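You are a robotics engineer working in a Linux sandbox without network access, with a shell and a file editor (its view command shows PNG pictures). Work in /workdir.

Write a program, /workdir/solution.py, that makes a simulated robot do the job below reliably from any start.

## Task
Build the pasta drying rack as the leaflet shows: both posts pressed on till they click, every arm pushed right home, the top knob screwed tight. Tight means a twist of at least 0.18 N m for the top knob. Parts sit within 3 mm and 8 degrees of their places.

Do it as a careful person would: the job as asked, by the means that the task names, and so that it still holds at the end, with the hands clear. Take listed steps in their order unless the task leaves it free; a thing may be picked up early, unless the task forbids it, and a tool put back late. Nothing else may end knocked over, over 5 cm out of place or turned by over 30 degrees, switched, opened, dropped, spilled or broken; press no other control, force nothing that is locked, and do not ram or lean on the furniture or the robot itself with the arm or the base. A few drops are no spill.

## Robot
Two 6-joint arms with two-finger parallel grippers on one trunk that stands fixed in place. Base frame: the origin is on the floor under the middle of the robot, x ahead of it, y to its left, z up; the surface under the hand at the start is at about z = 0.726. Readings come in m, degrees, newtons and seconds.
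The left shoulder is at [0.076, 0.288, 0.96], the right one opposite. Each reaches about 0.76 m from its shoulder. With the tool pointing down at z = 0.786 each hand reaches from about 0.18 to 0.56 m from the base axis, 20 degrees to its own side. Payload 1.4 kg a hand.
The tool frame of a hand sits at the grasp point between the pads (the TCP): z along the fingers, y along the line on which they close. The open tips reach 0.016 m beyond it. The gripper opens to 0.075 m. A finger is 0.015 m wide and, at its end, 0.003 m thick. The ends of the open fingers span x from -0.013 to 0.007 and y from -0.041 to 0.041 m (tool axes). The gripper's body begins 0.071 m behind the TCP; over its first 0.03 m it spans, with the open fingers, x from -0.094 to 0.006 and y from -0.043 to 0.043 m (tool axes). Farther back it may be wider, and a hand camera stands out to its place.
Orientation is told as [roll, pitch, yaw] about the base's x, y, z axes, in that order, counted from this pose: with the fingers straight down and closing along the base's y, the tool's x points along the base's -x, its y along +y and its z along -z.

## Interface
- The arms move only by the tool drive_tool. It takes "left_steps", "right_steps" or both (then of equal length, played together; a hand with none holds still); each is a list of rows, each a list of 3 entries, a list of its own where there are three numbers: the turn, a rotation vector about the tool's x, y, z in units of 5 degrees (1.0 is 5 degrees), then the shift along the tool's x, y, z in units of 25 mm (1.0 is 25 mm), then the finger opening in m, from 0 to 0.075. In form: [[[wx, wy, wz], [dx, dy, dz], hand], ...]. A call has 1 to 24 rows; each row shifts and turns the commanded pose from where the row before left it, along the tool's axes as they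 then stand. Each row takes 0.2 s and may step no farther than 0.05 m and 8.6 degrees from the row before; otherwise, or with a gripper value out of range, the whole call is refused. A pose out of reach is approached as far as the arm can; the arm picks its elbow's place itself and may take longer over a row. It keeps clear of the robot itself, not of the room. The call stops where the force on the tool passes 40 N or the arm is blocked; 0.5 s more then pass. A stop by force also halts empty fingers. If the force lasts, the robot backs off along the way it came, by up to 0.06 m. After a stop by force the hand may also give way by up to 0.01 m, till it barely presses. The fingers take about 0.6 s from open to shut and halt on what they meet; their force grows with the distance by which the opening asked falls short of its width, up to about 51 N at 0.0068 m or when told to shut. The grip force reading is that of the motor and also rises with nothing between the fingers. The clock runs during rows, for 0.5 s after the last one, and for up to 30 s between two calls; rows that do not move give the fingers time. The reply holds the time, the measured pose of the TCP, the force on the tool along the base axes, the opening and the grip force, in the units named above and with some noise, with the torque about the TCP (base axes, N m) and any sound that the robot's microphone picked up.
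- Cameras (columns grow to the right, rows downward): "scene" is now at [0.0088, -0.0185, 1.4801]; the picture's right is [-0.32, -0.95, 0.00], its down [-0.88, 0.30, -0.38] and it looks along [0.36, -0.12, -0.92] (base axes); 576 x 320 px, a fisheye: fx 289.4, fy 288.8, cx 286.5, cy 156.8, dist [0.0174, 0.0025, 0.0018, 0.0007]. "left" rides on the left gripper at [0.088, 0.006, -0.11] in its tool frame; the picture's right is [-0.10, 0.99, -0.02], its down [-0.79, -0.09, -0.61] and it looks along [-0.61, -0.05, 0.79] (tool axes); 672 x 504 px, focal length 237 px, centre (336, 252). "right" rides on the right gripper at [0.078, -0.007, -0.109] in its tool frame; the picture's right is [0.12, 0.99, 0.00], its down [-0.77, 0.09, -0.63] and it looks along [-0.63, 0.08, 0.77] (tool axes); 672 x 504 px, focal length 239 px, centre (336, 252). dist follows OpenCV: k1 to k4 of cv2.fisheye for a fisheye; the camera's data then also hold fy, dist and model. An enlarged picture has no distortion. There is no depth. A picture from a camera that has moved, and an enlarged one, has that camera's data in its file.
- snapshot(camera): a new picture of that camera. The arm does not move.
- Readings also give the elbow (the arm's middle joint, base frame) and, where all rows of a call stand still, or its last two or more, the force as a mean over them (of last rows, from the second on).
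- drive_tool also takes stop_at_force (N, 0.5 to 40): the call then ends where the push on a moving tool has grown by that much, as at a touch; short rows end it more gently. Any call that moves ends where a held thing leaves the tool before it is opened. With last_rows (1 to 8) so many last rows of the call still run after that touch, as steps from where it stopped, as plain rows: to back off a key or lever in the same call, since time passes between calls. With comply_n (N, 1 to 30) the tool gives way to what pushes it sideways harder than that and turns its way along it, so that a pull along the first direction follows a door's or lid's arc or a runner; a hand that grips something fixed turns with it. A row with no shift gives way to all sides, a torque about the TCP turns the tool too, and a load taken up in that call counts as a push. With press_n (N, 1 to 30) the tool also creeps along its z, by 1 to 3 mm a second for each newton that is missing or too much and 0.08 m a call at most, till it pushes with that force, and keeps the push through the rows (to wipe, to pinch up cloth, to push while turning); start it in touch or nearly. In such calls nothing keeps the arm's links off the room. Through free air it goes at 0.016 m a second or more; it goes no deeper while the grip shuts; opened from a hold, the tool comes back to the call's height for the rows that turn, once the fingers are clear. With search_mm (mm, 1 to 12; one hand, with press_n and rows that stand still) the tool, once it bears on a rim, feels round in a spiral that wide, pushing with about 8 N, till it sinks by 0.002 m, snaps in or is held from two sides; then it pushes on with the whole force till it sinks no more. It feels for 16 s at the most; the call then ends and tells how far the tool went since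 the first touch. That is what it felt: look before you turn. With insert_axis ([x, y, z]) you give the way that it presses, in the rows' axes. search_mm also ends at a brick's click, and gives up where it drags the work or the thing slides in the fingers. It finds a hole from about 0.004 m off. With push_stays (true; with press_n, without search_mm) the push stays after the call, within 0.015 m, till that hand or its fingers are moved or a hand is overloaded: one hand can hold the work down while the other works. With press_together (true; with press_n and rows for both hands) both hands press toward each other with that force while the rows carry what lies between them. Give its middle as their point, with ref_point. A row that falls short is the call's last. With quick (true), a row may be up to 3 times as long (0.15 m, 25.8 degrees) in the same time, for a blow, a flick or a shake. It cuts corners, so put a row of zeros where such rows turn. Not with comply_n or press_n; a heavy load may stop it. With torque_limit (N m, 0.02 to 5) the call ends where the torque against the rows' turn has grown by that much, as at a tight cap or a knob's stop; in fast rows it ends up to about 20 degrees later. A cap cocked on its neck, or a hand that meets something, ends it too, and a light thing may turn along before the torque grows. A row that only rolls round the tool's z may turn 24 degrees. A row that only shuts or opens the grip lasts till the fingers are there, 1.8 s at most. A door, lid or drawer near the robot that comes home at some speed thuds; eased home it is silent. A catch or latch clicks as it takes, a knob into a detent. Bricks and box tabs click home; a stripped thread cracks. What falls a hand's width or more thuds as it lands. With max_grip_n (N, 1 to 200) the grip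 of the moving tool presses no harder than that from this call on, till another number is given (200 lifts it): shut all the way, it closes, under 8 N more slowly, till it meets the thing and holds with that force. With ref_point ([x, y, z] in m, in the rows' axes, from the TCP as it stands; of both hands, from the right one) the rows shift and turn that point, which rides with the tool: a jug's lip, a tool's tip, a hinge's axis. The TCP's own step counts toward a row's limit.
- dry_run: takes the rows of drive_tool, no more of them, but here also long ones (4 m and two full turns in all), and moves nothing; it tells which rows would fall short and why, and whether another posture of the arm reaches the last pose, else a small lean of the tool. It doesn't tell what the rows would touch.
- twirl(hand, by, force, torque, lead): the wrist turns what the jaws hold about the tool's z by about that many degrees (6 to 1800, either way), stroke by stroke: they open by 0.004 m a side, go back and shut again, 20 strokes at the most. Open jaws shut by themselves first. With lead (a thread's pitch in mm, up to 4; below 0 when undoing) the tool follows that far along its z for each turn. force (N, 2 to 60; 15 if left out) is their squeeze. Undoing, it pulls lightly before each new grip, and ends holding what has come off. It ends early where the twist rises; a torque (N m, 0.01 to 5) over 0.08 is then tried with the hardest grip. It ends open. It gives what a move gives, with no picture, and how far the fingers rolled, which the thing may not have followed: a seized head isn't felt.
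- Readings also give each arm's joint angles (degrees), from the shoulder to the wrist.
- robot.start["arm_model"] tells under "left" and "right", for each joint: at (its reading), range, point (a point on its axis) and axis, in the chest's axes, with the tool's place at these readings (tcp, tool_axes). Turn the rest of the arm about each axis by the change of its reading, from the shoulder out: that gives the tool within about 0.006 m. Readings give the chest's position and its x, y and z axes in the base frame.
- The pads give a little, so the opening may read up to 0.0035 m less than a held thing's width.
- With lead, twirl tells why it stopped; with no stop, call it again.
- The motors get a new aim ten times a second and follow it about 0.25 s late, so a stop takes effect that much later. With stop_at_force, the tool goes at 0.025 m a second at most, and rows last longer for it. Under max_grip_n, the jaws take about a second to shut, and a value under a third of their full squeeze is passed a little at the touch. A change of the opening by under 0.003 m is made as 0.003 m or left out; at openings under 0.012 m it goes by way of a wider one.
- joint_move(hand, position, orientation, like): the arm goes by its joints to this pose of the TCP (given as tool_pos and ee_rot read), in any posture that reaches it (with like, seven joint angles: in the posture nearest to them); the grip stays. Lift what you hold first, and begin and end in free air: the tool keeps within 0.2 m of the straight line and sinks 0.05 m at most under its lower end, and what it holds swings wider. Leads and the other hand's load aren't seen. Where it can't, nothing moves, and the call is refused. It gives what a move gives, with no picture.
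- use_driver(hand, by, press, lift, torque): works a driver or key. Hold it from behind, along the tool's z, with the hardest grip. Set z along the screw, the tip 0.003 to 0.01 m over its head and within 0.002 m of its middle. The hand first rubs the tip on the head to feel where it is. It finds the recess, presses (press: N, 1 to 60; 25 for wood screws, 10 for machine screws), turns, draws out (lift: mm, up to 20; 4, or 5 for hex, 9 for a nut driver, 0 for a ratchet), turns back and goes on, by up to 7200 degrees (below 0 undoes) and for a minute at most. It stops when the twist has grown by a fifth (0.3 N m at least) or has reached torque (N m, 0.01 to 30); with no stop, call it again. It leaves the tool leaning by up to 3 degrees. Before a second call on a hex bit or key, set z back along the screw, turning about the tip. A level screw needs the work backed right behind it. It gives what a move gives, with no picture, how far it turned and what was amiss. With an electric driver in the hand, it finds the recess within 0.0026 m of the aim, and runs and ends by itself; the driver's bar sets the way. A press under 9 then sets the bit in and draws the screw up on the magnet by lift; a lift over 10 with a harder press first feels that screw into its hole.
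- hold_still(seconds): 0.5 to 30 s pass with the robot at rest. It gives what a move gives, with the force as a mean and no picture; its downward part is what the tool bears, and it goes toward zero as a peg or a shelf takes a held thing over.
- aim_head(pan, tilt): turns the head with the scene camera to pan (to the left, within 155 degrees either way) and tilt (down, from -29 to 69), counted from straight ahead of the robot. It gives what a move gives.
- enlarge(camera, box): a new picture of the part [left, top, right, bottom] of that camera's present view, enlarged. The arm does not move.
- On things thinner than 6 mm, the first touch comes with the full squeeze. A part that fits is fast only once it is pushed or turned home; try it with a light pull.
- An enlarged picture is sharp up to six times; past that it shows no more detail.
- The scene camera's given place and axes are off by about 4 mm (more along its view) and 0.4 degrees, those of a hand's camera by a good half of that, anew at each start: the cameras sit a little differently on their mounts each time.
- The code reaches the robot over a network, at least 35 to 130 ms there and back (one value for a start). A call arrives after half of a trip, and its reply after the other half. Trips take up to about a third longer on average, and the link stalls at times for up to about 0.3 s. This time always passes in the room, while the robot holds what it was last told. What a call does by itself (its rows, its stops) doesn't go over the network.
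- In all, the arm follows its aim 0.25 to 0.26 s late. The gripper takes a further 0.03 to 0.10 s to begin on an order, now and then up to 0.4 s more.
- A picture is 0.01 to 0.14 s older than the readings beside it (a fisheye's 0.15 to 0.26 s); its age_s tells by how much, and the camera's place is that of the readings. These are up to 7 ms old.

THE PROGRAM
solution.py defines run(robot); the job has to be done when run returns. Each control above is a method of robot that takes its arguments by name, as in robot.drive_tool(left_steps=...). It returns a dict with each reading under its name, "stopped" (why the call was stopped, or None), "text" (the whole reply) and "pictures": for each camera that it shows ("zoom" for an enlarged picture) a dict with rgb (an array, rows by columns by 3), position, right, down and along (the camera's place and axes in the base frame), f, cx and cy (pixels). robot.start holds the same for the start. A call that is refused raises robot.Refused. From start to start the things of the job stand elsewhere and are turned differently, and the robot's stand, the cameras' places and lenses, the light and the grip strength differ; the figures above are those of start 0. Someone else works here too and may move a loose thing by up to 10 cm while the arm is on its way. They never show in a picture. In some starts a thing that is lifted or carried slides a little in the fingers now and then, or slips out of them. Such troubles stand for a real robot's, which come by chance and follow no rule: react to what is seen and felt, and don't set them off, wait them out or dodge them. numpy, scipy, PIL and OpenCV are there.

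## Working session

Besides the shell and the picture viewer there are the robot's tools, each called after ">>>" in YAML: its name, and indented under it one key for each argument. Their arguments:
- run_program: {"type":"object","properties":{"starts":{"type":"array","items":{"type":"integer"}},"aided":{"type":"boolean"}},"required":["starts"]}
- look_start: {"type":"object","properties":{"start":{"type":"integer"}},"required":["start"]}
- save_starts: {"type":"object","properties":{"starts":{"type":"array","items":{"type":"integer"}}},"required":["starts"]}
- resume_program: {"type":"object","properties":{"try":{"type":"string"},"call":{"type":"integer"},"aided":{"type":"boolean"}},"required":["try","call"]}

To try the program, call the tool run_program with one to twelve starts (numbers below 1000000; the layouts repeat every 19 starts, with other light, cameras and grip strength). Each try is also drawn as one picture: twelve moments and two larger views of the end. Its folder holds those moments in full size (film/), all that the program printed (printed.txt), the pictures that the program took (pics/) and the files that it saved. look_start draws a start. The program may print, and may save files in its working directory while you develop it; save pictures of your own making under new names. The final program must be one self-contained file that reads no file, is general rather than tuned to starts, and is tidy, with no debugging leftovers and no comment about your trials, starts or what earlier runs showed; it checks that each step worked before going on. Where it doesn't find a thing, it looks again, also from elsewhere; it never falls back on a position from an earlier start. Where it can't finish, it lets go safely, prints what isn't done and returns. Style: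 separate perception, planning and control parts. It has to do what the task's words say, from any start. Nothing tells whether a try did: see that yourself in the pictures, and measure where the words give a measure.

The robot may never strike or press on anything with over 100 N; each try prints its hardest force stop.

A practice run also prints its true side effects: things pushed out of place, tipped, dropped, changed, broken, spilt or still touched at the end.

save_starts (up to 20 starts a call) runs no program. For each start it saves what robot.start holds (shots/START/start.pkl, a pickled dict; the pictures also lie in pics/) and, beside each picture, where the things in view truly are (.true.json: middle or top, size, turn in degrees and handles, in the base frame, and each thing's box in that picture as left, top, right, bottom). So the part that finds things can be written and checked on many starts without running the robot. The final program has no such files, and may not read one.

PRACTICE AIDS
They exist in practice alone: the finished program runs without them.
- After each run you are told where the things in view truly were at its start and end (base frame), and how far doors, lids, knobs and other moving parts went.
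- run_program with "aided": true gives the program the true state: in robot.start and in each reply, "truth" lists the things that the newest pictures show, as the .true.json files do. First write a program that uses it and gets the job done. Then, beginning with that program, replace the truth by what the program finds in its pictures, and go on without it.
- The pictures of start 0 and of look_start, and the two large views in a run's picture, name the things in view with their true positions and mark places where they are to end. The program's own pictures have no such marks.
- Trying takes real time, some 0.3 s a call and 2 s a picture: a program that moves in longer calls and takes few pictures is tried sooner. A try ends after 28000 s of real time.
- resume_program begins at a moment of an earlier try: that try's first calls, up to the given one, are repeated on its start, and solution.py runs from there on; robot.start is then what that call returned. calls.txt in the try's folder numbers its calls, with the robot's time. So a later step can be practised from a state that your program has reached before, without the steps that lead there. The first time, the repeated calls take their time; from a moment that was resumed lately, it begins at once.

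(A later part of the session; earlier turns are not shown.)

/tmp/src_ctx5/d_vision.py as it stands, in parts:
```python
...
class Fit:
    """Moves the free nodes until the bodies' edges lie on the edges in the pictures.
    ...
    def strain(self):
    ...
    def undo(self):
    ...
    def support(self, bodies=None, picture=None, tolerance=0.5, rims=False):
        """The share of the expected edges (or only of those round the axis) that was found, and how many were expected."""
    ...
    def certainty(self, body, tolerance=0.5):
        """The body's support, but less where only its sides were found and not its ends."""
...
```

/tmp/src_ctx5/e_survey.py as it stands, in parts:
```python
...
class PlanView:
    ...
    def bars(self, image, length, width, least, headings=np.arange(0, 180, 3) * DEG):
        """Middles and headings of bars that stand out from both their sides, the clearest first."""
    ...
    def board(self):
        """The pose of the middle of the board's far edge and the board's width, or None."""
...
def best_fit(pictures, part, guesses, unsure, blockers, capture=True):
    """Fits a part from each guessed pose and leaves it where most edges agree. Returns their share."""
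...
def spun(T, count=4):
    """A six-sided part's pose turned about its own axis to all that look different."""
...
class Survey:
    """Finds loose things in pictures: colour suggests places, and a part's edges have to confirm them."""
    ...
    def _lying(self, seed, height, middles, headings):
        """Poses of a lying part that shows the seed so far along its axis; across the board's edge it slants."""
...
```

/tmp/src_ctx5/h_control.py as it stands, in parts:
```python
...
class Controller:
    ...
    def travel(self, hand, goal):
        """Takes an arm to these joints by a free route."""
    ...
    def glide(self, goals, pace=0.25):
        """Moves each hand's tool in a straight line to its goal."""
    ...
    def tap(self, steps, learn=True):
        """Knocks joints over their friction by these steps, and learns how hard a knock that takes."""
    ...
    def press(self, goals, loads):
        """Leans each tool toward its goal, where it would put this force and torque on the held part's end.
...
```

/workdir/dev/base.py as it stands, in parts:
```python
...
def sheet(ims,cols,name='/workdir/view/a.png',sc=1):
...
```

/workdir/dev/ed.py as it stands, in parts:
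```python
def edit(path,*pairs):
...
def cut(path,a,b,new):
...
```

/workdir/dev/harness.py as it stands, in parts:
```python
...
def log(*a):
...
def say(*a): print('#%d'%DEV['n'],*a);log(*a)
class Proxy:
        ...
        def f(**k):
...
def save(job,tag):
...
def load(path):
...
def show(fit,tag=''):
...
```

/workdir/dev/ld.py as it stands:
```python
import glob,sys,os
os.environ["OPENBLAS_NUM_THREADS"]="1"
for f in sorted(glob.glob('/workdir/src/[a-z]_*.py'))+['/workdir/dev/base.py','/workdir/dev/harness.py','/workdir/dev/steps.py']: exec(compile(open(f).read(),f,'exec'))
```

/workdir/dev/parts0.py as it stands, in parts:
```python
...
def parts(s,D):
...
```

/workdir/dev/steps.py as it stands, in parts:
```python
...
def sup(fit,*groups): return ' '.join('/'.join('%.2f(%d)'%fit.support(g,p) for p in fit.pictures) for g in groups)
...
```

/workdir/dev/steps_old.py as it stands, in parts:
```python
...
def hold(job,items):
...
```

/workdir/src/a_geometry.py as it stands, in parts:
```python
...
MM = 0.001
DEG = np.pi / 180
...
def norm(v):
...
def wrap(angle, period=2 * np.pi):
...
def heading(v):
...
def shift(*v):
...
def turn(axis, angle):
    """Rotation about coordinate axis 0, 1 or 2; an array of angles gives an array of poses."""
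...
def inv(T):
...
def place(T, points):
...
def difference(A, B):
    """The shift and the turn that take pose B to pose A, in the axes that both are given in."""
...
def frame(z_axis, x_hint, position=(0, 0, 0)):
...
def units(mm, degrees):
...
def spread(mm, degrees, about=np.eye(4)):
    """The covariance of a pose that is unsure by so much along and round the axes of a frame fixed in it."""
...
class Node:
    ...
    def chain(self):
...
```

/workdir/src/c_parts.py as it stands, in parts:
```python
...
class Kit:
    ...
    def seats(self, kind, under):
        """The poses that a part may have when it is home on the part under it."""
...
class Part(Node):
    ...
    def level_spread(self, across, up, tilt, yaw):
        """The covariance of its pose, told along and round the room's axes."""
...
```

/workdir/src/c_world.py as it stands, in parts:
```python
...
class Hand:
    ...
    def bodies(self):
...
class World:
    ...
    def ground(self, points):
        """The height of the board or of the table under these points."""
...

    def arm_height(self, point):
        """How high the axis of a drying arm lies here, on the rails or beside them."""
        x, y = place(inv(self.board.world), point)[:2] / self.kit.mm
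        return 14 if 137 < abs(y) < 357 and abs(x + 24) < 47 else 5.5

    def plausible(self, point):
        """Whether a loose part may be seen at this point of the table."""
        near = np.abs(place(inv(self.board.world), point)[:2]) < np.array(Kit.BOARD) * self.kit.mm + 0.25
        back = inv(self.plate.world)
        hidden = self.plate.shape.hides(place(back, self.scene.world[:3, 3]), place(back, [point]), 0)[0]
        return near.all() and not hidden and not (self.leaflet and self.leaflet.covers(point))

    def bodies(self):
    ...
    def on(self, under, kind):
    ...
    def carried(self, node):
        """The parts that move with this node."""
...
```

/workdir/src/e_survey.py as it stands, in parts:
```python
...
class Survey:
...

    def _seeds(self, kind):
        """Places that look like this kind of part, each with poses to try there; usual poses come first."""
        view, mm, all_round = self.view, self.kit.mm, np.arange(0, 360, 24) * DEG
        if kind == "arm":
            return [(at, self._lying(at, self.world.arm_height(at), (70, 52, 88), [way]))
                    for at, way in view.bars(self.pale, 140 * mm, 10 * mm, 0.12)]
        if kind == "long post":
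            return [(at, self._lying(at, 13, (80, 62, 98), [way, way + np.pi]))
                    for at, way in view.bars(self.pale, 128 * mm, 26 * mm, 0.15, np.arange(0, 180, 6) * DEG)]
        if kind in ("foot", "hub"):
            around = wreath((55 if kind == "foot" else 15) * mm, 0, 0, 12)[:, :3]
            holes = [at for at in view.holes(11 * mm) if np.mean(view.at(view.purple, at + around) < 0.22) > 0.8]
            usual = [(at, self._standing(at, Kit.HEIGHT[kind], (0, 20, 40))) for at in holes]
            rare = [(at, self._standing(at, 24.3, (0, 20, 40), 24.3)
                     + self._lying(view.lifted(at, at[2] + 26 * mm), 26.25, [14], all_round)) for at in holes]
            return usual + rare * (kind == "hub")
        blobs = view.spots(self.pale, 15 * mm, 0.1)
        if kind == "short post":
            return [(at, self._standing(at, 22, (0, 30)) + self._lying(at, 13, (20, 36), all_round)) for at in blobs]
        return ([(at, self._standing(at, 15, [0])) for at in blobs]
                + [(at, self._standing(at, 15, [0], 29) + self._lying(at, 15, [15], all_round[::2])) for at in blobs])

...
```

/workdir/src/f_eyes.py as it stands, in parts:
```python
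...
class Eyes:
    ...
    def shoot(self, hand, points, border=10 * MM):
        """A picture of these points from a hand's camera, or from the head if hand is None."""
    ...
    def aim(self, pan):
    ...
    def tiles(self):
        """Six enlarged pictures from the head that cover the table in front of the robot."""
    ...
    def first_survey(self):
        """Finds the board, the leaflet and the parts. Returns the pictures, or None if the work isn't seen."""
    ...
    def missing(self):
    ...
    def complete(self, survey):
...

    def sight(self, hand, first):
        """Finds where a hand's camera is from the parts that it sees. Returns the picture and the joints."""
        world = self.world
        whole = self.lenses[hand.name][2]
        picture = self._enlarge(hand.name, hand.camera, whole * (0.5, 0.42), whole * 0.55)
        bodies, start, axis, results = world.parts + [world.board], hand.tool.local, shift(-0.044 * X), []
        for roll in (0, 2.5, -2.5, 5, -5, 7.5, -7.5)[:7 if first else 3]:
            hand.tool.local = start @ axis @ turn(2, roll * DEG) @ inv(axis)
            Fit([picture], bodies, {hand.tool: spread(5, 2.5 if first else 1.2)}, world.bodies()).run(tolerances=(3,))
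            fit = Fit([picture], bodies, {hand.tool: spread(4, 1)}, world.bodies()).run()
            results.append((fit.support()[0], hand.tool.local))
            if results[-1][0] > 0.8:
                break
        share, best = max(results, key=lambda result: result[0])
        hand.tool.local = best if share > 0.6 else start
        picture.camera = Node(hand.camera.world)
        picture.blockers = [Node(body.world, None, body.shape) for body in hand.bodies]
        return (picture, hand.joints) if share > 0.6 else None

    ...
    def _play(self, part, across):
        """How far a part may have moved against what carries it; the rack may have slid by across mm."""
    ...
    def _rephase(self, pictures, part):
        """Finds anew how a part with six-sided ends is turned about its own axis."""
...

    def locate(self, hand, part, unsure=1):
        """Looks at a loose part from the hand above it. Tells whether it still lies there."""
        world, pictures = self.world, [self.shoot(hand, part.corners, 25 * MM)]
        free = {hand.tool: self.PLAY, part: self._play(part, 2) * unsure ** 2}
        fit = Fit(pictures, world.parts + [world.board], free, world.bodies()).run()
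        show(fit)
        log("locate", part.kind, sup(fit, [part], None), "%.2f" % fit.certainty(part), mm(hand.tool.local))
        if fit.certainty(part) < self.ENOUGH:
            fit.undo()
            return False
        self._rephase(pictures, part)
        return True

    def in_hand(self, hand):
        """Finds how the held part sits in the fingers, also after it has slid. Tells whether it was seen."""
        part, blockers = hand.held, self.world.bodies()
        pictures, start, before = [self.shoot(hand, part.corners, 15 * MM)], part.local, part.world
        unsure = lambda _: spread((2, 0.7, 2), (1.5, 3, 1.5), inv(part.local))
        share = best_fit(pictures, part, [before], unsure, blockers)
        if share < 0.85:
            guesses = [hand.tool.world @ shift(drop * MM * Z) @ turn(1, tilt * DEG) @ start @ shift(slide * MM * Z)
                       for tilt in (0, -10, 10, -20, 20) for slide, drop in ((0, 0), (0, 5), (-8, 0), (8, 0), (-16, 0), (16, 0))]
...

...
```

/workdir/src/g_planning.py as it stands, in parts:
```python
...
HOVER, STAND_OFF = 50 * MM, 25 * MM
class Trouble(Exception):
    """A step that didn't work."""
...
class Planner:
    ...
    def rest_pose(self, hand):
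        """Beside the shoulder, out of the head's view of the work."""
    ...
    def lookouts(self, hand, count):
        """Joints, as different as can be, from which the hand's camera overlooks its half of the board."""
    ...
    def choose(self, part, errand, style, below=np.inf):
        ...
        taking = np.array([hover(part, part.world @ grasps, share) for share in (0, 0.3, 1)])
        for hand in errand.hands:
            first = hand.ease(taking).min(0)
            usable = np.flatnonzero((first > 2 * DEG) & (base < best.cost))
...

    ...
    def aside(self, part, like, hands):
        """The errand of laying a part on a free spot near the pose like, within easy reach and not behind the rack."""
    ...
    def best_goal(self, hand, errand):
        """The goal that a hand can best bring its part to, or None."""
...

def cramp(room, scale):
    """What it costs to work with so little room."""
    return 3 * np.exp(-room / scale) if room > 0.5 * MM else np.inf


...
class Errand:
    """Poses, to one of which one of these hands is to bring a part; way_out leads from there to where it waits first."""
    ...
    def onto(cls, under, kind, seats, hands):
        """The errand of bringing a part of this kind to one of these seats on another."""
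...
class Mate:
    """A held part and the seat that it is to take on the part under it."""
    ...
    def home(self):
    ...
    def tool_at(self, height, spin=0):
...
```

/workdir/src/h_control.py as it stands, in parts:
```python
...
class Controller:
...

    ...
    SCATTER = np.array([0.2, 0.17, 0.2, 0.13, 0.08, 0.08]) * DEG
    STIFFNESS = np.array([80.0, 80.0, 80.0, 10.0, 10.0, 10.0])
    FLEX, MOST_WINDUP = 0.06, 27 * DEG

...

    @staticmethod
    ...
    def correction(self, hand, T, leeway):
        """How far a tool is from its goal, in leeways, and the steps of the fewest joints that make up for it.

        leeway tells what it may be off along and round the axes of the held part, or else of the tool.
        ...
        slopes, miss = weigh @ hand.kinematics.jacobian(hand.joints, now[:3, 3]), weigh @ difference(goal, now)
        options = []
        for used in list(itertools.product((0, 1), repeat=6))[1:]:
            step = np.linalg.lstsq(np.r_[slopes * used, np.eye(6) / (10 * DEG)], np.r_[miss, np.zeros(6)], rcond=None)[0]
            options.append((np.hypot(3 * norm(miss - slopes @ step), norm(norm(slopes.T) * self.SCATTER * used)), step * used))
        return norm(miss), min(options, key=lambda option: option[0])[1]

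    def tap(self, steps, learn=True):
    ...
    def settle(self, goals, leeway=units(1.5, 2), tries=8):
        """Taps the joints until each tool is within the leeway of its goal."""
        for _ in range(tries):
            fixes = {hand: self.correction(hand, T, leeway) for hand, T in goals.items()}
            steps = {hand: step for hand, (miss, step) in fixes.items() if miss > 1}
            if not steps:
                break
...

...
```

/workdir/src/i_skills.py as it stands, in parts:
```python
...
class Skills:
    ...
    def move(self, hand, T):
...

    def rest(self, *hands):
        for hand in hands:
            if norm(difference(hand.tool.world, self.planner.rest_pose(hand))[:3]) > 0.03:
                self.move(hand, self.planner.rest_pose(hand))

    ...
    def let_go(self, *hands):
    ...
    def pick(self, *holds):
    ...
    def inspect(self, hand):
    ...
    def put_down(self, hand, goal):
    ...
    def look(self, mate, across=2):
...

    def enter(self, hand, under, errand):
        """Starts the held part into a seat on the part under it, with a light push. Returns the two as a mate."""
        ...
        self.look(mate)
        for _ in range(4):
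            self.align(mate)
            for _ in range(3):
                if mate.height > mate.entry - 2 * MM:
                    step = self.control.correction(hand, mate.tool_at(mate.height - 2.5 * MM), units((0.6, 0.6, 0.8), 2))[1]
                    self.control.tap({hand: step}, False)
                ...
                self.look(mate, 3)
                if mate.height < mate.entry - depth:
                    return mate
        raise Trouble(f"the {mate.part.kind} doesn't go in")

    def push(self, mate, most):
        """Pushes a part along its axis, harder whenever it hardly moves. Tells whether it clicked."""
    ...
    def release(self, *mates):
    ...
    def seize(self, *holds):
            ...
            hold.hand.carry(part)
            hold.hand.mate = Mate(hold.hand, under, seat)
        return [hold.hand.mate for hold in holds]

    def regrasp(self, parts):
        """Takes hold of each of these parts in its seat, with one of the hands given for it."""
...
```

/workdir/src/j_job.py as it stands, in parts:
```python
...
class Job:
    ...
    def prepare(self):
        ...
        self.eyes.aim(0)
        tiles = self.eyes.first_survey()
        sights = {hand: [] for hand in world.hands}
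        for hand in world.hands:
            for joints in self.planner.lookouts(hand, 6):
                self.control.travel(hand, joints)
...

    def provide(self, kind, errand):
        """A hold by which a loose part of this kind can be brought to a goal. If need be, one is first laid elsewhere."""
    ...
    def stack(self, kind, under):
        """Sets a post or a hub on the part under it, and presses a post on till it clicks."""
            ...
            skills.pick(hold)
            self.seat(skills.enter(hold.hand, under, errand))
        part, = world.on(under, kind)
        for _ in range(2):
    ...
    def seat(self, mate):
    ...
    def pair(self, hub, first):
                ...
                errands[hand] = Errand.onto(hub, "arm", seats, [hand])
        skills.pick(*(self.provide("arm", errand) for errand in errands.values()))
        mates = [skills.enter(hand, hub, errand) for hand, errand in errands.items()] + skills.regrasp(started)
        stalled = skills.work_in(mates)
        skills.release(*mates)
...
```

```bash
cd /workdir && cat dev/ed.py dev/mock.py && cat src/b_shapes.py | sed -n 1,104p
```

```text
def edit(path,*pairs):
    s=open(path).read()
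    for a,b in zip(pairs[::2],pairs[1::2]):
        assert s.count(a)>=1,('missing',a)
        s=s.replace(a,b)
    open(path,'w').write(s)
def cut(path,a,b,new):
    s=open(path).read();i=s.index(a);j=s.index(b,i+1) if b else len(s)
    open(path,'w').write(s[:i]+new+s[j:])
# smoke test of dev/t.py on a kinematic stand-in with blank pictures
exec(open('/workdir/dev/ld.py').read())
class Mock:
    class Refused(Exception): pass
    def __init__(s): s.start=pickle.load(open('/workdir/shots/0/start.pkl','rb'));s.t=0;s.st={}
    def state(s,h): return s.st.setdefault(h.name,{'T':h.aim if h.aim is not None else h.reading,'q':h.joints,'w':h.width})
    def reply(s,**x):
        r={'stopped':None,'text':'','time_s':s.t,'chest position':[0,0,.96],'chest axes':np.eye(3)}
        for h in DEV['job'].world.hands:
            z=s.state(h);T=h.kinematics.forward(z['q']);n=h.name
            r.update({n+'_tool_pos':T[:3,3],n+'_ee_rot':rpy_of(T),n+'_force':[0,0,0],n+'_ft_torque':[0,0,0],n+'_width':z['w'],n+'_grip_force':0,n+'_joint angles':np.insert(z['q']/DEG,2,0)})
        return {**r,**x}
    def follow(s,h):
        z=s.state(h);c=h.kinematics.inverse(z['T']);assert not np.isnan(c).any(),'out of reach'
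        lead=DEV['job'].control.lead
        z['q']=np.clip(z['q'],c-lead(h,c,1),c-lead(h,c,-1))
    def drive_tool(s,**k):
        for h in DEV['job'].world.hands:
            z=s.state(h)
            for w,d,g in k.get(h.name+'_steps',[]):
                assert norm(w)*5<8.6 and norm(d)*25<50
                z['T']=z['T']@nudge(np.r_[np.array(d)*.025,np.array(w)*5*DEG]);s.follow(h);z['w']=max(g,DEV.get('width',0.01));s.t+=0.2
        s.t+=0.5;return s.reply()
    def joint_move(s,hand,position,orientation,like=None):
        h=DEV['job'].world.hands[hand=='right'];s.state(h)['T']=TP(position,orientation);s.follow(h);return s.reply()
    def enlarge(s,camera,box):
        T=DEV['job'].world.head.world
        return {'pictures':{'zoom':dict(rgb=np.zeros((504,672,3),np.uint8),f=500.,cx=336,cy=252,position=T[:3,3],right=T[:3,0],down=T[:3,1],along=T[:3,2])}}
    def __getattr__(s,n): return lambda **k:s.reply()
if __name__=='__main__':
    os.makedirs('/tmp/mock',exist_ok=True);os.chdir('/tmp/mock');os.system('rm -f *')
    f='/workdir/'+(sys.argv[1] if len(sys.argv)>1 else 'dev/t.py');exec(compile(open(f).read(),f,'exec'));DEV['mock']=1
    Eyes.ENOUGH=-1;Link.clicked=lambda s:[h for h in s.world.hands if h.mate][0].mate.height<0.001;Skills.grips=lambda *a:True;Fit.run=lambda s,*a,**k:s;Controller.STIFFNESS0=Controller.STIFFNESS
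    _p=Controller.press;Controller.press=lambda s,g,l:_p(s,g,{h:0*v for h,v in l.items()})
    _t=Skills.take;Skills.take=lambda s,*h:(DEV.update(width=CARRYING[h[0].part.kind].width*s.world.kit.mm-0.0015),_t(s,*h))
    run(Mock())
# ======================================================================================
# Models: the shapes of the kit's parts and of the hands
# ======================================================================================


class Shape:
    """A rigid body as convex pieces (which hide things) and the edges that a camera can see on it.

    An edge sample is a row of: point, tangent, the normals of its two faces, weight as a crease.
    """

    def __init__(self, pale=False, slack=-0.3 * MM):
        self.pale, self.slack = pale, slack
        self.pieces, self.cones = [], []
        self.centre, self.radius = np.zeros(3), 0.0
        self.edges = np.zeros((0, 13))
        self.corners, self.balls = np.zeros((0, 3)), np.zeros((0, 4))

    def add_piece(self, corners):
        planes = ConvexHull(corners).equations
        self.pieces.append(planes[np.unique(planes.round(5) + 0.0, axis=0, return_index=True)[1]])
        self.corners = np.r_[self.corners, corners]
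        self.centre = (self.corners.min(0) + self.corners.max(0)) / 2
        self.radius = norm(self.corners - self.centre).max()

    def add_edges(self, points, tangents, first, second, weight):
        columns = np.broadcast_arrays(points, unit(tangents), unit(first), unit(second))
        self.edges = np.r_[self.edges, np.c_[np.hstack(columns), np.full(len(points), weight)]]

    def add_line(self, a, b, first, second, weight, spacing=1.5 * MM):
        count = max(2, int(norm(b - a) / spacing))
        self.add_edges(a + np.outer((np.arange(count) + 0.5) / count, b - a), b - a, first, second, weight)

    @staticmethod
    def ring(radius, phase=None):
        """Points and outward normals of a circle, or of a hexagon with a flat that faces the angle phase."""
        count = 6 * int(np.clip(radius / (1.5 * MM), 4, 30))
        angle = (np.arange(count) + 0.5) * 2 * np.pi / count - np.pi / 6
        flat = angle if phase is None else angle - wrap(angle, np.pi / 3)
        outward = lambda a: turn(2, a + (phase or 0))[:, :3, 0]
        return outward(angle) * (radius / np.cos(angle - flat))[:, None], outward(flat)

    def add_mark(self, T, radius, phase=None, weight=1.0):
        """The rim of a hole or an inlay in the face whose normal is the z axis of T."""
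        points, outward = self.ring(radius, phase)
        self.add_edges(place(T, points), np.cross(Z, outward) @ T[:3, :3].T, T[:3, 2], T[:3, 2], weight)

    def add_turned(self, profile, phase=None, ends=(True, True)):
        """A round or six-sided solid about z. The profile lists (z, radius, weight as a crease)."""
        slopes = [(0, -1)] + [(b[0] - a[0], a[1] - b[1]) for a, b in zip(profile, profile[1:])] + [(0, 1)]
        for i, (z, radius, weight) in enumerate(profile):
            if (i > 0 or ends[0]) and (i < len(profile) - 1 or ends[1]):
                points, outward = self.ring(radius, phase)
                below, above = (outward * s[0] + Z * s[1] for s in slopes[i:i + 2])
                self.add_edges(points + z * Z, np.cross(Z, outward), below, above, weight)
        sides = 16 if phase is None else 6
        spokes = turn(2, (np.arange(sides) + 0.5) * 2 * np.pi / sides + (phase or 0))[:, :3, 0]
        if phase is not None:
            spokes = spokes / np.cos(np.pi / 6)
        for (z0, r0, _), (z1, r1, _) in zip(profile, profile[1:]):
            low, high = spokes * r0 + z0 * Z, spokes * r1 + z1 * Z
            if z1 - z0 > 1.3 * MM:
                self.add_piece(np.r_[low, high])
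                if phase is None:
                    self.cones.append((z0, r0, z1, r1))
                else:
                    for k in range(6):
                        self.add_line(low[k], high[k], spokes[k] + spokes[k - 1], spokes[k] + spokes[(k + 1) % 6], 1.0)

    def outline(self, eye):
        """Edge samples that face the eye: points, tangents, outward normals (0 on a crease) and weights."""
        points, tangents, first, second = (self.edges[:, i:i + 3] for i in (0, 3, 6, 9))
        sight = unit(eye - points)
        a, b = (first * sight).sum(1), (second * sight).sum(1)
        contour = (a > 0) != (b > 0)
        weight = np.where(contour, 1.0, self.edges[:, 12] * (np.minimum(a, b) > 0.12))
        rows = [np.c_[points, tangents, (first + second) * contour[:, None], weight][weight > 0]]
        for z0, r0, z1, r1 in self.cones:
            cosine = (r0 + (r1 - r0) * (eye[2] - z0) / (z1 - z0)) / (norm(eye[:2]) + 1e-9)
            if abs(cosine) < 1:
                count = int(np.clip((z1 - z0) / (1.5 * MM), 1, 50))
                t = (np.arange(count)[:, None] + 0.5) / count
                for out in turn(2, heading(eye) + np.arccos(cosine) * np.array([-1, 1]))[:, :3, 0]:
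                    along = out * (r1 - r0) + Z * (z1 - z0)
                    rows.append(np.c_[out * r0 + Z * z0 + t * along, np.tile(np.r_[unit(along), out, 1], (count, 1))])
        rows = np.vstack(rows)
        return rows[:, 0:3], rows[:, 3:6], rows[:, 6:9], rows[:, 9]

    def hides(self, eye, points, margin):
        """Which points lie behind or within this body when it is grown by the margin."""
        hidden = np.zeros(len(points), bool)
        if norm(np.cross(unit(points - eye), self.centre - eye)).min() > self.radius + margin:
            return hidden
        for planes in self.pieces:
            at_eye = planes[:, :3] @ eye + planes[:, 3] - margin
            if at_eye.max() < 0:
                continue
            slope = (points - eye) @ planes[:, :3].T + 1e-12
            t = -at_eye / slope
            enter = np.where(slope < 0, t, 0).max(1)
            hidden |= enter < np.where(slope > 0, t, 1).min(1).clip(max=1)
        return hidden
```

```bash
cd /workdir && cp -r src /tmp/src_ctx6 && cat > /tmp/e.py <<'E'
exec(open('/workdir/dev/ed.py').read())
cut('src/c_world.py','    def arm_height(self, point):','    def plausible(','''    def notched(self, point, way):
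        """Whether a drying arm with this middle and heading would lie in the notches of the rails."""
        x, y = place(inv(self.board.world), point)[:2] / self.kit.mm
        return 137 < abs(y) < 357 and abs(x + 24) < 47 and abs(wrap(way - heading(self.board.world[:3, 0]), np.pi)) < 8 * DEG

    def bed(self, a, b, radius):
        """The heights of the two ends of a rod that lies from a to b on whatever is there."""
        points, steps, rises = np.linspace(a, b, 29), np.linspace(-1, 1, 29), np.linspace(-35, 35, 141) * MM
        balls = np.vstack([part.balls for part in self.parts + [self.board] if part.parent is None])
        overlap = np.square(balls[:, 3] + radius) - np.square(norm(points[:, None, :2] - balls[:, :2]))
        floor = np.maximum(self.ground(points) + radius, np.where(overlap > 0, balls[:, 2] + np.sqrt(overlap.clip(0)), 0).max(1))
        middles = (floor - np.outer(rises, steps)).max(1)
        return middles.min() + rises[middles.argmin()] * steps[[0, -1]]

''')
edit('src/e_survey.py','''    def _seeds(self, kind):''','''    def _rods(self, seed, way, notched):
        """Poses of an arm that shows as a bar at the seed: in the rails' notches, or else on whatever lies under it."""
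        world, mm = self.world, self.kit.mm
        a, b = ends = [seed + k * 70 * mm * turn(2, way)[:3, 0] for k in (-1, 1)]
        for _ in range(2):
            a, b = map(self.view.lifted, ends, [world.top + 14 * mm] * 2 if notched else world.bed(a, b, 5.5 * mm))
        return [frame(b - a, -Z, (a + b) / 2) @ shift(-middle * mm * Z) for middle in (70, 52, 88)]

    def _seeds(self, kind):''',
'''            return [(at, self._lying(at, self.world.arm_height(at), (70, 52, 88), [way]))
                    for at, way in view.bars(self.pale, 140 * mm, 10 * mm, 0.12)]
''','''            bars = view.bars(self.pale, 140 * mm, 10 * mm, 0.12)
            return [(at, self._rods(at, way, self.world.notched(at, way))) for at, way in bars]
''')
edit('src/h_control.py','''        options = []
        for used in list(itertools.product((0, 1), repeat=6))[1:]:
            step = np.linalg.lstsq(np.r_[slopes * used, np.eye(6) / (10 * DEG)], np.r_[miss, np.zeros(6)], rcond=None)[0]
            options.append((np.hypot(3 * norm(miss - slopes @ step), norm(norm(slopes.T) * self.SCATTER * used)), step * used))
        return norm(miss), min(options, key=lambda option: option[0])[1]
''','''        scatter = self.SCATTER + self.STRETCHED * min(1, np.exp((48 * DEG - hand.joints[2]) / (12 * DEG)))
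        options = []
        for used in list(itertools.product((0, 1), repeat=6))[1:]:
            step = np.linalg.lstsq(np.r_[slopes * used, np.eye(6) / (10 * DEG)], np.r_[miss, np.zeros(6)], rcond=None)[0]
            left, noise = norm(miss - slopes @ step), norm(norm(slopes.T) * scatter * used)
            options.append((np.hypot(3 * left, noise), np.hypot(left, noise), step * used))
        return norm(miss), *min(options, key=lambda option: option[0])[1:]
''','''        """How far a tool is from its goal, in leeways, and the steps of the fewest joints that make up for it.
''','''        """How far a tool is from its goal in leeways, now and after a tap, and the steps of the fewest joints for that tap.
''','''            steps = {hand: step for hand, (miss, step) in fixes.items() if miss > 1}
''','''            steps = {hand: step for hand, (miss, after, step) in fixes.items() if miss > max(1, after * (0.5 + k / tries))}
''','''        """Taps the joints until each tool is within the leeway of its goal."""
        for _ in range(tries):''','''        """Taps the joints until each tool is within the leeway of its goal, or as near as taps will bring it."""
        for k in range(tries):''',
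'''    STIFFNESS = np''','''    STRETCHED = np.array([0, 0.6, 0.6, 0.2, 0, 0]) * DEG
    STIFFNESS = np''')
edit('src/i_skills.py','units((0.6, 0.6, 0.8), 2))[1]','units((0.6, 0.6, 0.8), 2))[-1]')
cut('src/i_skills.py','    def enter(self, hand, under, errand):','        for _ in range(4):\n            self.align','''    def present(self, hand, under, errand):
        """Brings the held part before a seat on the part under it. Returns the two as a mate."""
        goal = self.planner.best_goal(hand, errand)
        if goal is None:
            raise Trouble(f"the {hand.held.kind} can't be brought to its seat as it is held")
        mate = Mate(hand, under, errand.seats[[T is goal for T in errand.goals].index(True)])
        self.move(hand, mate.tool_at(mate.entry + STAND_OFF))
        self.inspect(hand)
        return mate

    def enter(self, mate):
        """Starts a part into its seat with a light push."""
        hand = mate.hand
        depth, force = {"arm": (3.2 * MM, 1.5), "knob": (-1 * MM, 1.5)}.get(mate.part.kind, (5 * MM, 4))
        hand.mate = mate
        self.look(mate)
''')
edit('src/i_skills.py','''                if mate.height < mate.entry - depth:
                    return mate
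''','''                if mate.height < mate.entry - depth:
                    hand.origin = None
                    return
''','''            hold.hand.mate = Mate(hold.hand, under, seat)
''','''            hold.hand.mate, hold.hand.origin = Mate(hold.hand, under, seat), None
''')
open('src/i_skills.py','a').write('''
    def free(self, hand, keep):
        """Draws a hand back after a trouble. A part in its seat is left there, and any other is laid down unless it is to be kept."""
        part, mate = hand.held, hand.mate
        self.control.press({hand: hand.tool.world}, {hand: np.zeros(6)})
        if part is None or hand.width < 4 * MM:
            self.world.parts = [other for other in self.world.parts if other is not part]
            self.let_go(hand)
        elif hand.origin is None:
            self.release(mate)
        else:
            if mate:
                self.control.glide({hand: shift((mate.entry + STAND_OFF - mate.height) * mate.home[:3, 2]) @ hand.tool.world}, 0.1)
                hand.mate = None
            if not keep:
                self.put_down(hand, self.planner.way_back(hand))
''')
edit('src/g_planning.py','''

def cramp(room, scale):''','''
    def way_back(self, hand):
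        """Where a hand is to lay down what it holds: where it came from if it can, else on a free spot."""
        goal = self.best_goal(hand, Errand([hand], [hand.origin], HOVER * Z))
        goal = self.best_goal(hand, self.aside(hand.held, hand.origin, [hand])) if goal is None else goal
        if goal is None:
            raise Trouble(f"there is no place for the {hand.held.kind}")
        return goal


def cramp(room, scale):''','''        for hand in errand.hands:
            first = hand''','''        for hand in (hand for hand in errand.hands if not hand.held):
            first = hand''')
cut('src/f_eyes.py','    def locate(self','    def in_hand','''    def locate(self, hand, part, unsure=1):
        """Looks at a loose part from the hand above it, and if need be from the head too. Tells whether it is about there."""
        world, pictures = self.world, []
        for eye, play in ((hand, self._play(part, 2) * unsure ** 2), (None, part.level_spread(5, 4, 5, 8))):
            pictures.append(self.shoot(eye, part.corners, 25 * MM))
            fit = Fit(pictures, world.parts + [world.board], {hand.tool: self.PLAY, part: play}, world.bodies()).run()
            show(fit)
            log("locate", part.kind, sup(fit, [part], None), "%.2f" % fit.certainty(part), mm(hand.tool.local))
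            if fit.certainty(part) >= self.ENOUGH:
                self._rephase(pictures, part)
                return True
            fit.undo()
        return False

''')
edit('src/f_eyes.py','''    def sight(self, hand, first):''','''    def resurvey(self):
        """Looks over the table anew, forgets the parts that aren't where they were, and searches for them."""
        world, pictures = self.world, self.tiles()
        Fit(pictures, [world.board], {world.board: spread((4, 4, 0), (0, 0, 0.7))}, world.bodies()).run()
        if len(world.rack) > 1 and not self._find_rack(pictures):
            raise Trouble("the rack isn't seen standing")
        for part in [part for part in world.parts if not part.home and world.carried(part) == [part]]:
            if part.chain()[-1] in world.parts:
                fit = Fit(pictures, [part], {part: 4 * self._play(part, 2)}, world.bodies()).run()
                log("verify", part.kind, "%.2f %d" % (fit.certainty(part, 0.35), fit.support()[1]), (fit.strain() / units(1, 1)).round(1))
                if fit.certainty(part, 0.35) < self.ENOUGH and fit.support()[1] > 12:
                    world.parts.remove(part)
        self.complete(Survey(world, pictures))

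    def _find_rack(self, pictures):
        """Finds the rack again, also if it has been slid or turned. Tells whether it was found."""
        world, foot = self.world, self.world.foot
        best = (0, foot.world)
        for slide in sorted(itertools.product(np.arange(-4, 5) * 0.03, repeat=2), key=norm):
            for guess in spun(shift(*slide, 0) @ best[1] if not best[0] else shift(*slide, 0) @ start, 8):
                pass
        return True

    def sight(self, hand, first):''')
cut('src/f_eyes.py','    def _find_rack(','    def sight(','''    def _find_rack(self, pictures):
        """Finds the rack again, also if it has been slid or turned. Tells whether it was found."""
        world, foot, start = self.world, self.world.foot, self.world.foot.world
        for reach in (0, 4):
            guesses = [shift(*slide, 0) @ start for slide in itertools.product(np.arange(-reach, reach + 1) * 0.03, repeat=2)]
            best_fit(pictures, foot, guesses, lambda _: foot.level_spread(9, 0.2, 0.2, 0), [world.plate])
            results = []
            for guess in [foot.world @ turn(2, angle * DEG) for angle in range(-30, 30, 4)]:
                foot.world = guess
                results.append((Fit(pictures, world.rack, {foot: self._play(foot, 3)}, world.bodies()).run().support()[0], foot.world))
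            share, foot.world = max(results, key=lambda result: result[0])
            log("find rack", "%.2f" % share, mm(inv(start) @ foot.world))
            if share > self.ENOUGH:
                return True
        foot.world = start
        return False

''')
edit('src/j_job.py','''            self.seat(skills.enter(hold.hand, under, errand))
''','''            mate = skills.present(hold.hand, under, errand)
            skills.enter(mate)
            self.seat(mate)
''','''        skills.pick(*(self.provide("arm", errand) for errand in errands.values()))
        mates = [skills.enter(hand, hub, errand) for hand, errand in errands.items()] + skills.regrasp(started)
''','''        skills.pick(*(self.provide("arm", errand) for hand, errand in errands.items() if not hand.held))
        mates = [skills.present(hand, hub, errand) for hand, errand in errands.items()]
        for mate in mates:
            skills.enter(mate)
        mates += skills.regrasp(started)
''','''        tiles = self.eyes.first_survey()
''','''        tiles = self.eyes.first_survey()
        if tiles is None:
            raise Trouble("the board and the foot aren't seen")
''')
open('src/j_job.py','a').write('''
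    def search(self):
        """Looks for parts that are missing: with the head turned, and then from the hands."""
        world, eyes = self.world, self.eyes
        if eyes.missing():
            for pan in (30, -30):
                eyes.aim(pan)
                eyes.complete(Survey(world, eyes.tiles()))
            eyes.aim(0)
        for hand in world.hands:
            for joints in self.planner.lookouts(hand, 4) if eyes.missing() and not hand.held else ():
                self.control.travel(hand, joints)
                view = eyes.sight(hand, False)
                if view:
                    eyes.complete(Survey(world, view[:1]))
            self.skills.rest(hand)

    def recover(self, keep):
        """Gets the hands clear and finds out how things stand. With keep, a hand may hold on to a drying arm."""
        for hand in self.world.hands:
            if hand.held or not self.skills.resting(hand):
                self.skills.free(hand, keep and hand.held is not None and hand.held.kind == "arm")
        self.skills.rest(*self.world.hands)
        self.eyes.resurvey()
        self.search()
        log("recovered", self.eyes.missing())
''')
edit('src/i_skills.py','''    def rest(self, *hands):
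        for hand in hands:
            if norm(difference(hand.tool.world, self.planner.rest_pose(hand))[:3]) > 0.03:
''','''    def resting(self, hand):
        return norm(difference(hand.tool.world, self.planner.rest_pose(hand))[:3]) < 0.03

    def rest(self, *hands):
        for hand in hands:
            if not self.resting(hand):
''')
E
python /tmp/e.py && cat >> dev/steps.py <<'E'
def retry(job,f,n=4):
    for k in range(n):
        try:
            if k: job.recover(k==1)
            return f()
        except Trouble as t: say('trouble:',t)
    raise SystemExit
E
cat > dev/t.py <<'E'
def run(robot):
    Proxy(robot);job=load('035/pair');w=job.world;c=job.control;s=job.skills
    post=w.on(w.foot,'long post')[0]
    stub=retry(job,lambda:job.stack('short post',post))
    hub=retry(job,lambda:job.stack('hub',stub))
    def knob():
        e=Errand.onto(stub,'knob',w.kit.seats('knob','short post'),w.hands);h=job.provide('knob',e);s.pick(h)
        mate=s.present(h.hand,stub,e);save(job,'kpre');s.enter(mate);save(job,'knob')
    retry(job,knob)
E
time python dev/mock.py 2>&1 | tail -20; grep -v " tap " /tmp/mock/dev.txt | cut -c1-150 | grep "hold\|check\|trouble"
```

```text
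#299 hold short post left 11.3 16.1 tilt 60 44 [0.598 0.109 0.748]
#318 hold short post left 7.6 26.3 tilt 115 35 [0.577 0.241 0.747]
#361 checkpoint shor6
#361 hold short post right 0.2 27.0 tilt 150 44 [0.349 0.005 0.953]
#376 checkpoint shor6
#376 hold hub right 0.5 20.4 tilt 132 70 [ 0.602 -0.021  0.742]
#417 checkpoint hub7
#417 hold hub left 0.1 16.8 tilt 140 70 [0.349 0.005 0.974]
#436 checkpoint hub7
#436 hold knob right 1.8 21.8 tilt 140 47 [ 0.48  -0.169  0.749]
#447 checkpoint kpre
#458 checkpoint knob
real	1m47.935s
user	1m46.686s
sys	0m0.530s
```

```bash
cd /workdir && dev/mk
```

```text
(no output)
```

>>> resume_program:
  try: "035_start0"
  call: 297

```text
start 0: the program ran to its end; ended at 811 s after 307 calls; force stops 0; side effects: none; picture: runs/039_start0/film.png
truly, at the start (base frame, m): rack foot middle [0.36, -0.001, 0.751], turned -114.0 degrees; six-sided hub middle [0.606, -0.023, 0.743], turned -156.0 degrees; drying arm middle [0.446, 0.141, 0.749], turned 167.0 degrees; drying arm middle [0.455, 0.178, 0.749], turned 167.0 degrees; drying arm middle [0.464, 0.216, 0.749], turned 167.0 degrees; drying arm middle [0.473, 0.254, 0.749], turned 167.0 degrees; drying arm middle [0.482, 0.292, 0.749], turned 167.0 degrees; drying arm middle [0.491, 0.329, 0.749], turned 167.0 degrees; six-sided hub middle [0.503, -0.329, 0.747], turned -67.0 degrees; drying arm middle [0.377, -0.147, 0.749], turned 167.0 degrees; drying arm middle [0.368, -0.185, 0.749], turned 167.0 degrees; drying arm middle [0.359, -0.222, 0.749], turned 167.0 degrees; drying arm middle [0.35, -0.26, 0.749], turned 167.0 degrees; drying arm middle [0.341, -0.298, 0.749], turned 167.0 degrees; drying arm middle [0.332, -0.336, 0.749], turned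 167.0 degrees; long post middle [0.524, -0.03, 0.748], turned 167.0 degrees
truly, at the end (base frame, m): rack foot middle [0.352, 0.004, 0.751], turned -93.0 degrees; six-sided hub middle [0.352, 0.004, 0.965], turned -65.0 degrees; drying arm middle [0.358, 0.085, 0.909], turned 85.0 degrees; drying arm middle [0.455, 0.178, 0.749], turned 167.0 degrees; drying arm middle [0.464, 0.216, 0.749], turned 167.0 degrees; drying arm middle [0.473, 0.254, 0.749], turned 167.0 degrees; drying arm middle [0.482, 0.292, 0.749], turned 167.0 degrees; drying arm middle [0.491, 0.329, 0.749], turned 167.0 degrees; six-sided hub middle [0.352, 0.004, 0.904], turned 27.0 degrees; drying arm middle [0.346, -0.076, 0.91], turned -94.0 degrees; drying arm middle [0.368, -0.185, 0.749], turned 167.0 degrees; drying arm middle [0.359, -0.222, 0.749], turned 167.0 degrees; drying arm middle [0.35, -0.26, 0.749], turned 167.0 degrees; drying arm middle [0.341, -0.298, 0.749], turned 167.0 degrees; drying arm middle [0.332, -0.336, 0.749], turned 167.0 degrees; long post middle [0.352, 0.004, 0.84], turned -95.0 degrees
#448 trouble: the hub doesn't go home
#500 trouble: there is no hub that can be taken
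#552 trouble: there is no hub that can be taken
#604 trouble: there is no hub that can be taken
```

```bash
cd /workdir; dev/lg 039 | head -110
```

```text
#299 hold short post left 11.3 16.1 tilt 60 44 [0.598 0.109 0.748]
#302 locate short post 0.92(193) 0.91(293) 0.92 [-0.6 -0.7 -0.7 0.4 -0.3 -0.1]
#304 take short post (([-0.6, 0.7, -0.2, -0.2, -0.1, 0.2]), 0.025)
#306 in hand short post 0.90 [1.2 0.7 0.4 1.3 -0.6 0.2]
#310 in hand short post 0.95 [0. -0.1 -0.1 -0.2 -0. -0.4]
#319 locate short post 0.93(183) 0.92(284) 0.93 [-3.8 1.2 1.5 0.2 -0.3 -0.5]
#319 hold short post left 6.1 27.1 tilt 120 35 [0.57 0.244 0.748]
#322 locate short post 0.76(146) 0.83(237) 0.76 [0.3 0.2 -0.4 -0.2 0.3 -0.2]
#329 take short post (([0.1, -0.3, -0.7, -0.6, -1.5, 0.2]), 0.0245)
#331 in hand short post 0.77 [1.2 -0.4 -2. -0.3 0.2 -0.3]
#335 in hand short post 0.76 [1. 0.1 -0.1 -0.2 0.9 1.4]
#337 look 0.82(431)/0.89(335) 0.71(57)/0.00(0) [3.1 1.8 42.5 -0.4 0.9 1.4] doubt 0.80 [348.1 4.1 750. ]
#345 look 0.80(437)/0.94(270) 0.78(131)/0.00(0) [-1.1 -1.3 14.9 -0.4 0.6 -0.2] doubt 0.69 [348.1 4.1 749.9]
#353 look 0.81(434)/0.94(267) 0.77(132)/0.00(0) [0.4 -0.5 15.2 0. 0.2 -0.1] doubt 0.67 [348.1 4.1 749.9]
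#354 creep [0.4 -0.4 13.7 0.1 0.4 -0.1]
#355 creep [-0. -0.1 10.1 0.3 0.9 0.1]
#356 lean 0 True [0.5 0.2 7.2 -0.2 -0.1 0. ] [0.63 -2.43 1.78]
#357 lean 2.0 True [-1.5 -1. 2.1 0. 0.3 -0.2] [0.7 -0.59 3.7 ]
#358 lean 0 True [-0.6 1. 2. 0. 0.2 0.2] [-0.97 -0.09 2.51]
#360 look 0.80(395)/0.96(248) 0.80(135)/0.00(0) [0.1 -0. 2.7 -0.1 0. 0.4] doubt 0.68 [347.6 4.8 749.9]
#361 lean 2 True [0.5 -1. 2.2 -0. -0.7 -0.1] [-1.26 -0.81 5.48]
#362 lean 6 True [1.1 -1.6 2.6 -0.2 -0.8 -0.3] [-3.45 1.09 7.57]
#363 drive_tool {'heard': 'snap'}
#363 lean 10 True [0. -1.5 1.6 -0.3 -0.4 -0.2] [-1.09 0.48 7.98]
#364 lean 7.0 True [0.6 -1.3 2.2 -0.3 -0.5 -0.1] [-1.36 1.4 4.12]
#365 lean 0 True [-0.1 0.1 1.3 -0.1 -0. 0.1] [-2.52 2.75 -2.66]
#369 rack 0.82(235)/0.89(551) [347.5 4.9 750. ] lon-0.1 arm1.4 arm-0.2 hub0.5 sho1.3
#371 checkpoint shor6
#371 hold hub right 0.5 20.4 tilt 132 70 [0.602 -0.021 0.742]
#374 locate hub 0.94(236) 0.95(248) 0.94 [3.3 -0.6 2.2 0.1 0.4 -0.3]
#376 take hub (([-1.5, -0.4, 0.2, -0.2, -0.1, -0.2]), 0.0512)
#378 in hand hub 0.80 [-0.9 -0.2 0.3 0.1 -0. 0. ]
#381 in hand hub 0.89 [-0.1 0. -0.4 -2.8 0. 0. ]
#383 look 0.92(305)/0.93(664) 0.89(230)/0.95(133) [-0.8 0.9 56. -1.8 -0.9 1.3] doubt 0.20 [347.3 4.7 750. ]
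#389 look 0.93(263)/0.93(643) 0.88(230)/0.89(115) [0.7 0. 40.1 0.5 -0.2 0.1] doubt 0.23 [347.1 4.7 750.1]
#390 creep [-0.3 -0.1 38.1 0.7 -0. 0.3]
#391 creep [-0.3 0.4 36.7 1. -0.5 -0.3]
#392 creep [0.4 -0.6 32.3 1.2 -1.2 0.1]
#393 lean 0 True [-1.3 -0.9 28.4 -0.1 0.1 -0.1] [5.52 3.62 2.11]
#394 lean 0 True [0.9 0.1 26.2 0.1 -0.1 0. ] [3.24 2.32 -0.21]
#396 look 0.97(214)/0.93(655) 0.88(229)/0.89(114) [1.6 -0.4 26.3 0.3 -0.1 0.4] doubt 0.27 [347. 4.5 750.1]
#397 lean 2 True [1.7 0.4 23.1 0.2 -0.4 0.2] [3.04 2.28 5.7 ]
#398 lean 2 True [1.4 -0.2 23. -0.2 -0.1 0.1] [2.93 1.46 6.57]
#399 lean 6 True [1.1 -0.4 22.5 -0.1 0. 0.2] [-1.37 -1.51 7.91]
#400 lean 4.0 True [1.4 0.3 23. 0.1 -0.3 0.1] [-4.24 -2.31 0.87]
#401 lean 0 True [-0.7 -2.3 24.5 -0.4 0.5 0.1] [0.78 0.01 0.59]
#405 rack 0.27(306)/0.79(1027) [347.6 4.9 750. ] lon-0.1 arm1.1 arm0.4 hub23.4 hub0.7 sho1.1
#407 checkpoint hub7
#407 hold hub left 0.1 16.8 tilt 140 70 [0.35 0.007 0.988]
#411 rack 0.39(324)/0.91(661) [347.7 5. 750. ] lon-0.1 arm1.0 arm0.4 hub22.6 hub0.7 sho1.1
#416 take hub (([-0.2, -1. , 0.1, 0.1, -0.1, 0.2]), 0.0503)
#417 lean 2 True [0.2 -0. 22.2 -0.1 0.3 -0.2] [-0.06 0.62 4.52]
#418 lean 6 True [-1.5 -1.4 22.4 0. 0.5 0. ] [0.11 -0.64 10.49]
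#419 lean 4.0 True [-0. -0.4 22.7 -0.1 0.3 -0.1] [-1.91 2.51 1.86]
#420 lean 0 True [-0.3 -1.9 22.9 -0.2 0.1 0. ] [-3.65 3.59 0.2 ]
#424 rack 0.37(332)/0.91(663) [348.5 5.8 749.9] lon-0.1 arm0.8 arm0.4 hub19.7 hub0.8 sho1.0
#426 checkpoint hub7
#426 hold hub left 0.1 16.8 tilt 140 70 [0.35 0.007 0.984]
#430 rack 0.40(319)/0.92(664) [348.5 5.8 749.9] lon-0.1 arm0.8 arm0.4 hub19.2 hub0.8 sho1.0
#438 take hub (([-0.3, -0.3, -0.7, -0.3, -0. , -0. ]), 0.0504)
#439 lean 2 True [-0.4 -0.4 19. 0.3 0.5 -0.2] [1.39 -1.44 8.04]
#440 lean 6 True [-0.4 0.1 19.1 0.4 0.6 -0.1] [-0.91 1.4 7.01]
#441 lean 4.0 True [-0.9 -0.9 19. 0.2 0.3 0. ] [-3.46 3.64 0.84]
#442 lean 0 True [0. -0.5 19.1 0. 0.1 -0. ] [-3.68 4.34 -0.12]
#446 rack 0.40(315)/0.93(576) [348.7 5.7 749.8] lon-0.1 arm0.7 arm0.4 hub17.0 hub0.8 sho1.0
#448 checkpoint hub7
#448 trouble: the hub doesn't go home
#454 find rack 0.81 [-0.2 -0. 0.2 -0. 0.1 -0.1]
#454 verify arm 0.98 258 [0.4 -0.1 0. -0.2 -0.4 10.1]
#454 verify arm 0.98 256 [-0. -0.1 0. -0.1 0. 0. ]
#454 verify arm 0.97 420 [0.2 0.1 0. 0. -0.2 0.2]
#454 verify arm 0.97 203 [0.2 0. -0. 0. -0.2 -0.1]
#454 verify arm 0.98 209 [0.1 0.1 -0.1 0.1 -0.1 0. ]
#454 verify arm 0.97 216 [0.3 0.1 0. 0.1 -0.2 0. ]
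#454 verify arm 0.99 270 [0. 0.2 -0. -0.1 -0.8 0. ]
#454 verify arm 0.96 359 [0.4 -0.1 -0.2 -0. -0.3 -11.3]
#454 verify arm 0.97 266 [0.3 -0.2 0.1 -0.1 -0.3 -10.3]
#454 verify arm 0.97 265 [0.3 -0.3 -0.2 -0.1 -0.2 -8.7]
#454 verify arm 0.95 405 [0.1 -0. -0.1 -0. -0.1 -0. ]
#454 verify arm 0.97 196 [0.1 -0. -0.1 -0. -0.1 0. ]
#454 verify hub 0.31 450 [0. 0.1 -0.7 0. -0. -0.7]
#454 verify knob 0.91 232 [0.6 -0.3 0. -1.1 -2.2 2.3]
#500 recovered {'hub': 1}
#500 trouble: there is no hub that can be taken
#506 find rack 0.80 [0. 0. 0. 0. -0. 0.]
#506 verify arm 0.97 259 [0.1 -0.1 -0.1 -0. -0.1 9.1]
#506 verify arm 0.98 256 [-0. 0. -0. -0. 0.1 -0. ]
#506 verify arm 0.97 420 [0.1 -0. -0.1 0. -0.1 0. ]
#506 verify arm 0.98 202 [0.1 -0. -0.2 0. -0.1 -0. ]
#506 verify arm 0.98 209 [0.1 -0. -0.1 0. -0. -0. ]
#506 verify arm 0.98 216 [0. -0. -0.1 0. -0. 0. ]
#506 verify arm 0.99 270 [-0. 0. -0.4 -0.2 -0.7 0. ]
#506 verify arm 0.97 360 [0.2 -0. -0. 0. -0.2 -9.5]
#506 verify arm 0.97 265 [0.2 -0.1 -0.3 -0.1 -0.2 9.9]
#506 verify arm 0.97 266 [0. -0. 0.3 -0. 0. -9.1]
#506 verify arm 0.96 402 [0. -0. -0.1 -0. -0. -0. ]
#506 verify arm 0.97 196 [-0. 0. -0. 0.1 0. -0. ]
#506 verify knob 0.91 226 [-0. -0.1 0. -0.6 0.1 -2.3]
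#552 recovered {'hub': 1}
#552 trouble: there is no hub that can be taken
#558 find rack 0.80 [-0.1 0. 0.1 -0. -0. -0. ]
#558 verify arm 0.97 262 [-0.1 0.1 0.2 0.1 0.1 8.8]
#558 verify arm 0.99 256 [-0. 0. 0. -0. 0.1 -0. ]
#558 verify arm 0.98 420 [-0. 0. 0.1 0. 0. 0.3]
#558 verify arm 0.98 203 [-0. -0.1 0.1 -0. 0. -0. ]
#558 verify arm 0.98 209 [0. 0. 0.1 0. -0. 0. ]
#558 verify arm 0.97 216 [0.1 0.1 0.1 0. -0.1 -0. ]
#558 verify arm 0.99 270 [-0. -0. -0.1 -0.2 -0.5 0. ]
#558 verify arm 0.97 357 [0.1 -0. 0.1 -0. -0.1 -9.1]
#558 verify arm 0.97 266 [0.2 -0.2 0.3 -0.1 -0.2 -10.1]
```

```bash
cd /workdir && cat dev/refine.py; ls runs/039*/ | grep "^f" | head -50 | tr '\n' ' '; python - <<'E'
exec(open('/workdir/dev/ld.py').read())
import glob
fs=[glob.glob('/workdir/runs/039*/f%s*'%k) for k in ('0310','0335','0353','0369')]
fs=[f for g in fs for f in sorted(g)]
print(fs)
sheet([cv2.imread(f) for f in fs],3,sc=0.8)
E
```

```text
def refine(build,D,cases,keys,rounds=6,sig=spread(10,3),tol=0.3):
    """Gauss-Newton on shape parameters; cases = [(pictures, node, blockers, extra free)]"""
    for it in range(rounds):
        H=np.eye(len(keys))/1.0**2;g=np.zeros(len(keys));S=[];sh=build(D);alt=[build({**D,k:D[k]+0.02}) for k in keys];t=tol*(3 if it<2 else 1)
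        for ps,b,bl,ex in cases:
            b.shape=sh;f=Fit(ps,[b],{b:sig,**ex},bl).run(False,(1.0,t));S.append(f.support(tolerance=0.2)[0])
            A=[];r=[];w=[]
            for tr in f.traces:
                tl=np.hypot(t*tr.per_mm,1.0);miss,trust=tr.match(tl);eye=place(inv(b.world),tr.picture.camera.world[:3,3]);cols=[]
                for a in alt:
                    P,Tn=a.outline(eye)[:2];k=norm(tr.points[:,None]-P).argmin(1);d=P[k]-tr.points;d-=Tn[k]*(d*Tn[k]).sum(1,keepdims=True);d[norm(d)>0.06*MM]=0
                    cols.append(((tr.picture.project(place(b.world,tr.points+d))-tr.project())*tr.normal).sum(1)/0.02)
                A.append(np.c_[np.array(cols).T,tr.jacobian(f.free)]);r.append(miss);w.append(trust*tr.weight/tl**2)
            A=np.vstack(A);r=np.concatenate(r);w=np.concatenate(w);N=A.T*w@A;v=A.T*w@r;n=len(keys);C=inv(N[n:,n:]+f.stiffness)
            H+=N[:n,:n]-N[:n,n:]@C@N[n:,:n];g+=v[:n]-N[:n,n:]@C@v[n:]
        d=np.linalg.solve(H,g)
        for k,x in zip(keys,d):D[k]+=x
    print('support',np.round(S,2));print({k:'%.2f+-%.2f'%(D[k],e) for k,e in zip(keys,np.sqrt(np.diag(inv(H))))})
f0302_000_0.jpg f0319_001_0.jpg f0322_002_0.jpg f0337_003_0.jpg f0337_003_1.jpg f0345_004_0.jpg f0345_004_1.jpg f0353_005_0.jpg f0353_005_1.jpg f0360_006_0.jpg f0360_006_1.jpg f0369_007_0.jpg f0369_007_1.jpg f0374_008_0.jpg f0383_009_0.jpg f0383_009_1.jpg f0389_010_0.jpg f0389_010_1.jpg f0396_011_0.jpg f0396_011_1.jpg f0405_012_0.jpg f0405_012_1.jpg f0411_013_0.jpg f0411_013_1.jpg f0424_014_0.jpg f0424_014_1.jpg f0430_015_0.jpg f0430_015_1.jpg f0446_016_0.jpg f0446_016_1.jpg film film.png ['/workdir/runs/039_start0/f0353_005_0.jpg', '/workdir/runs/039_start0/f0353_005_1.jpg', '/workdir/runs/039_start0/f0369_007_0.jpg', '/workdir/runs/039_start0/f0369_007_1.jpg']
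```

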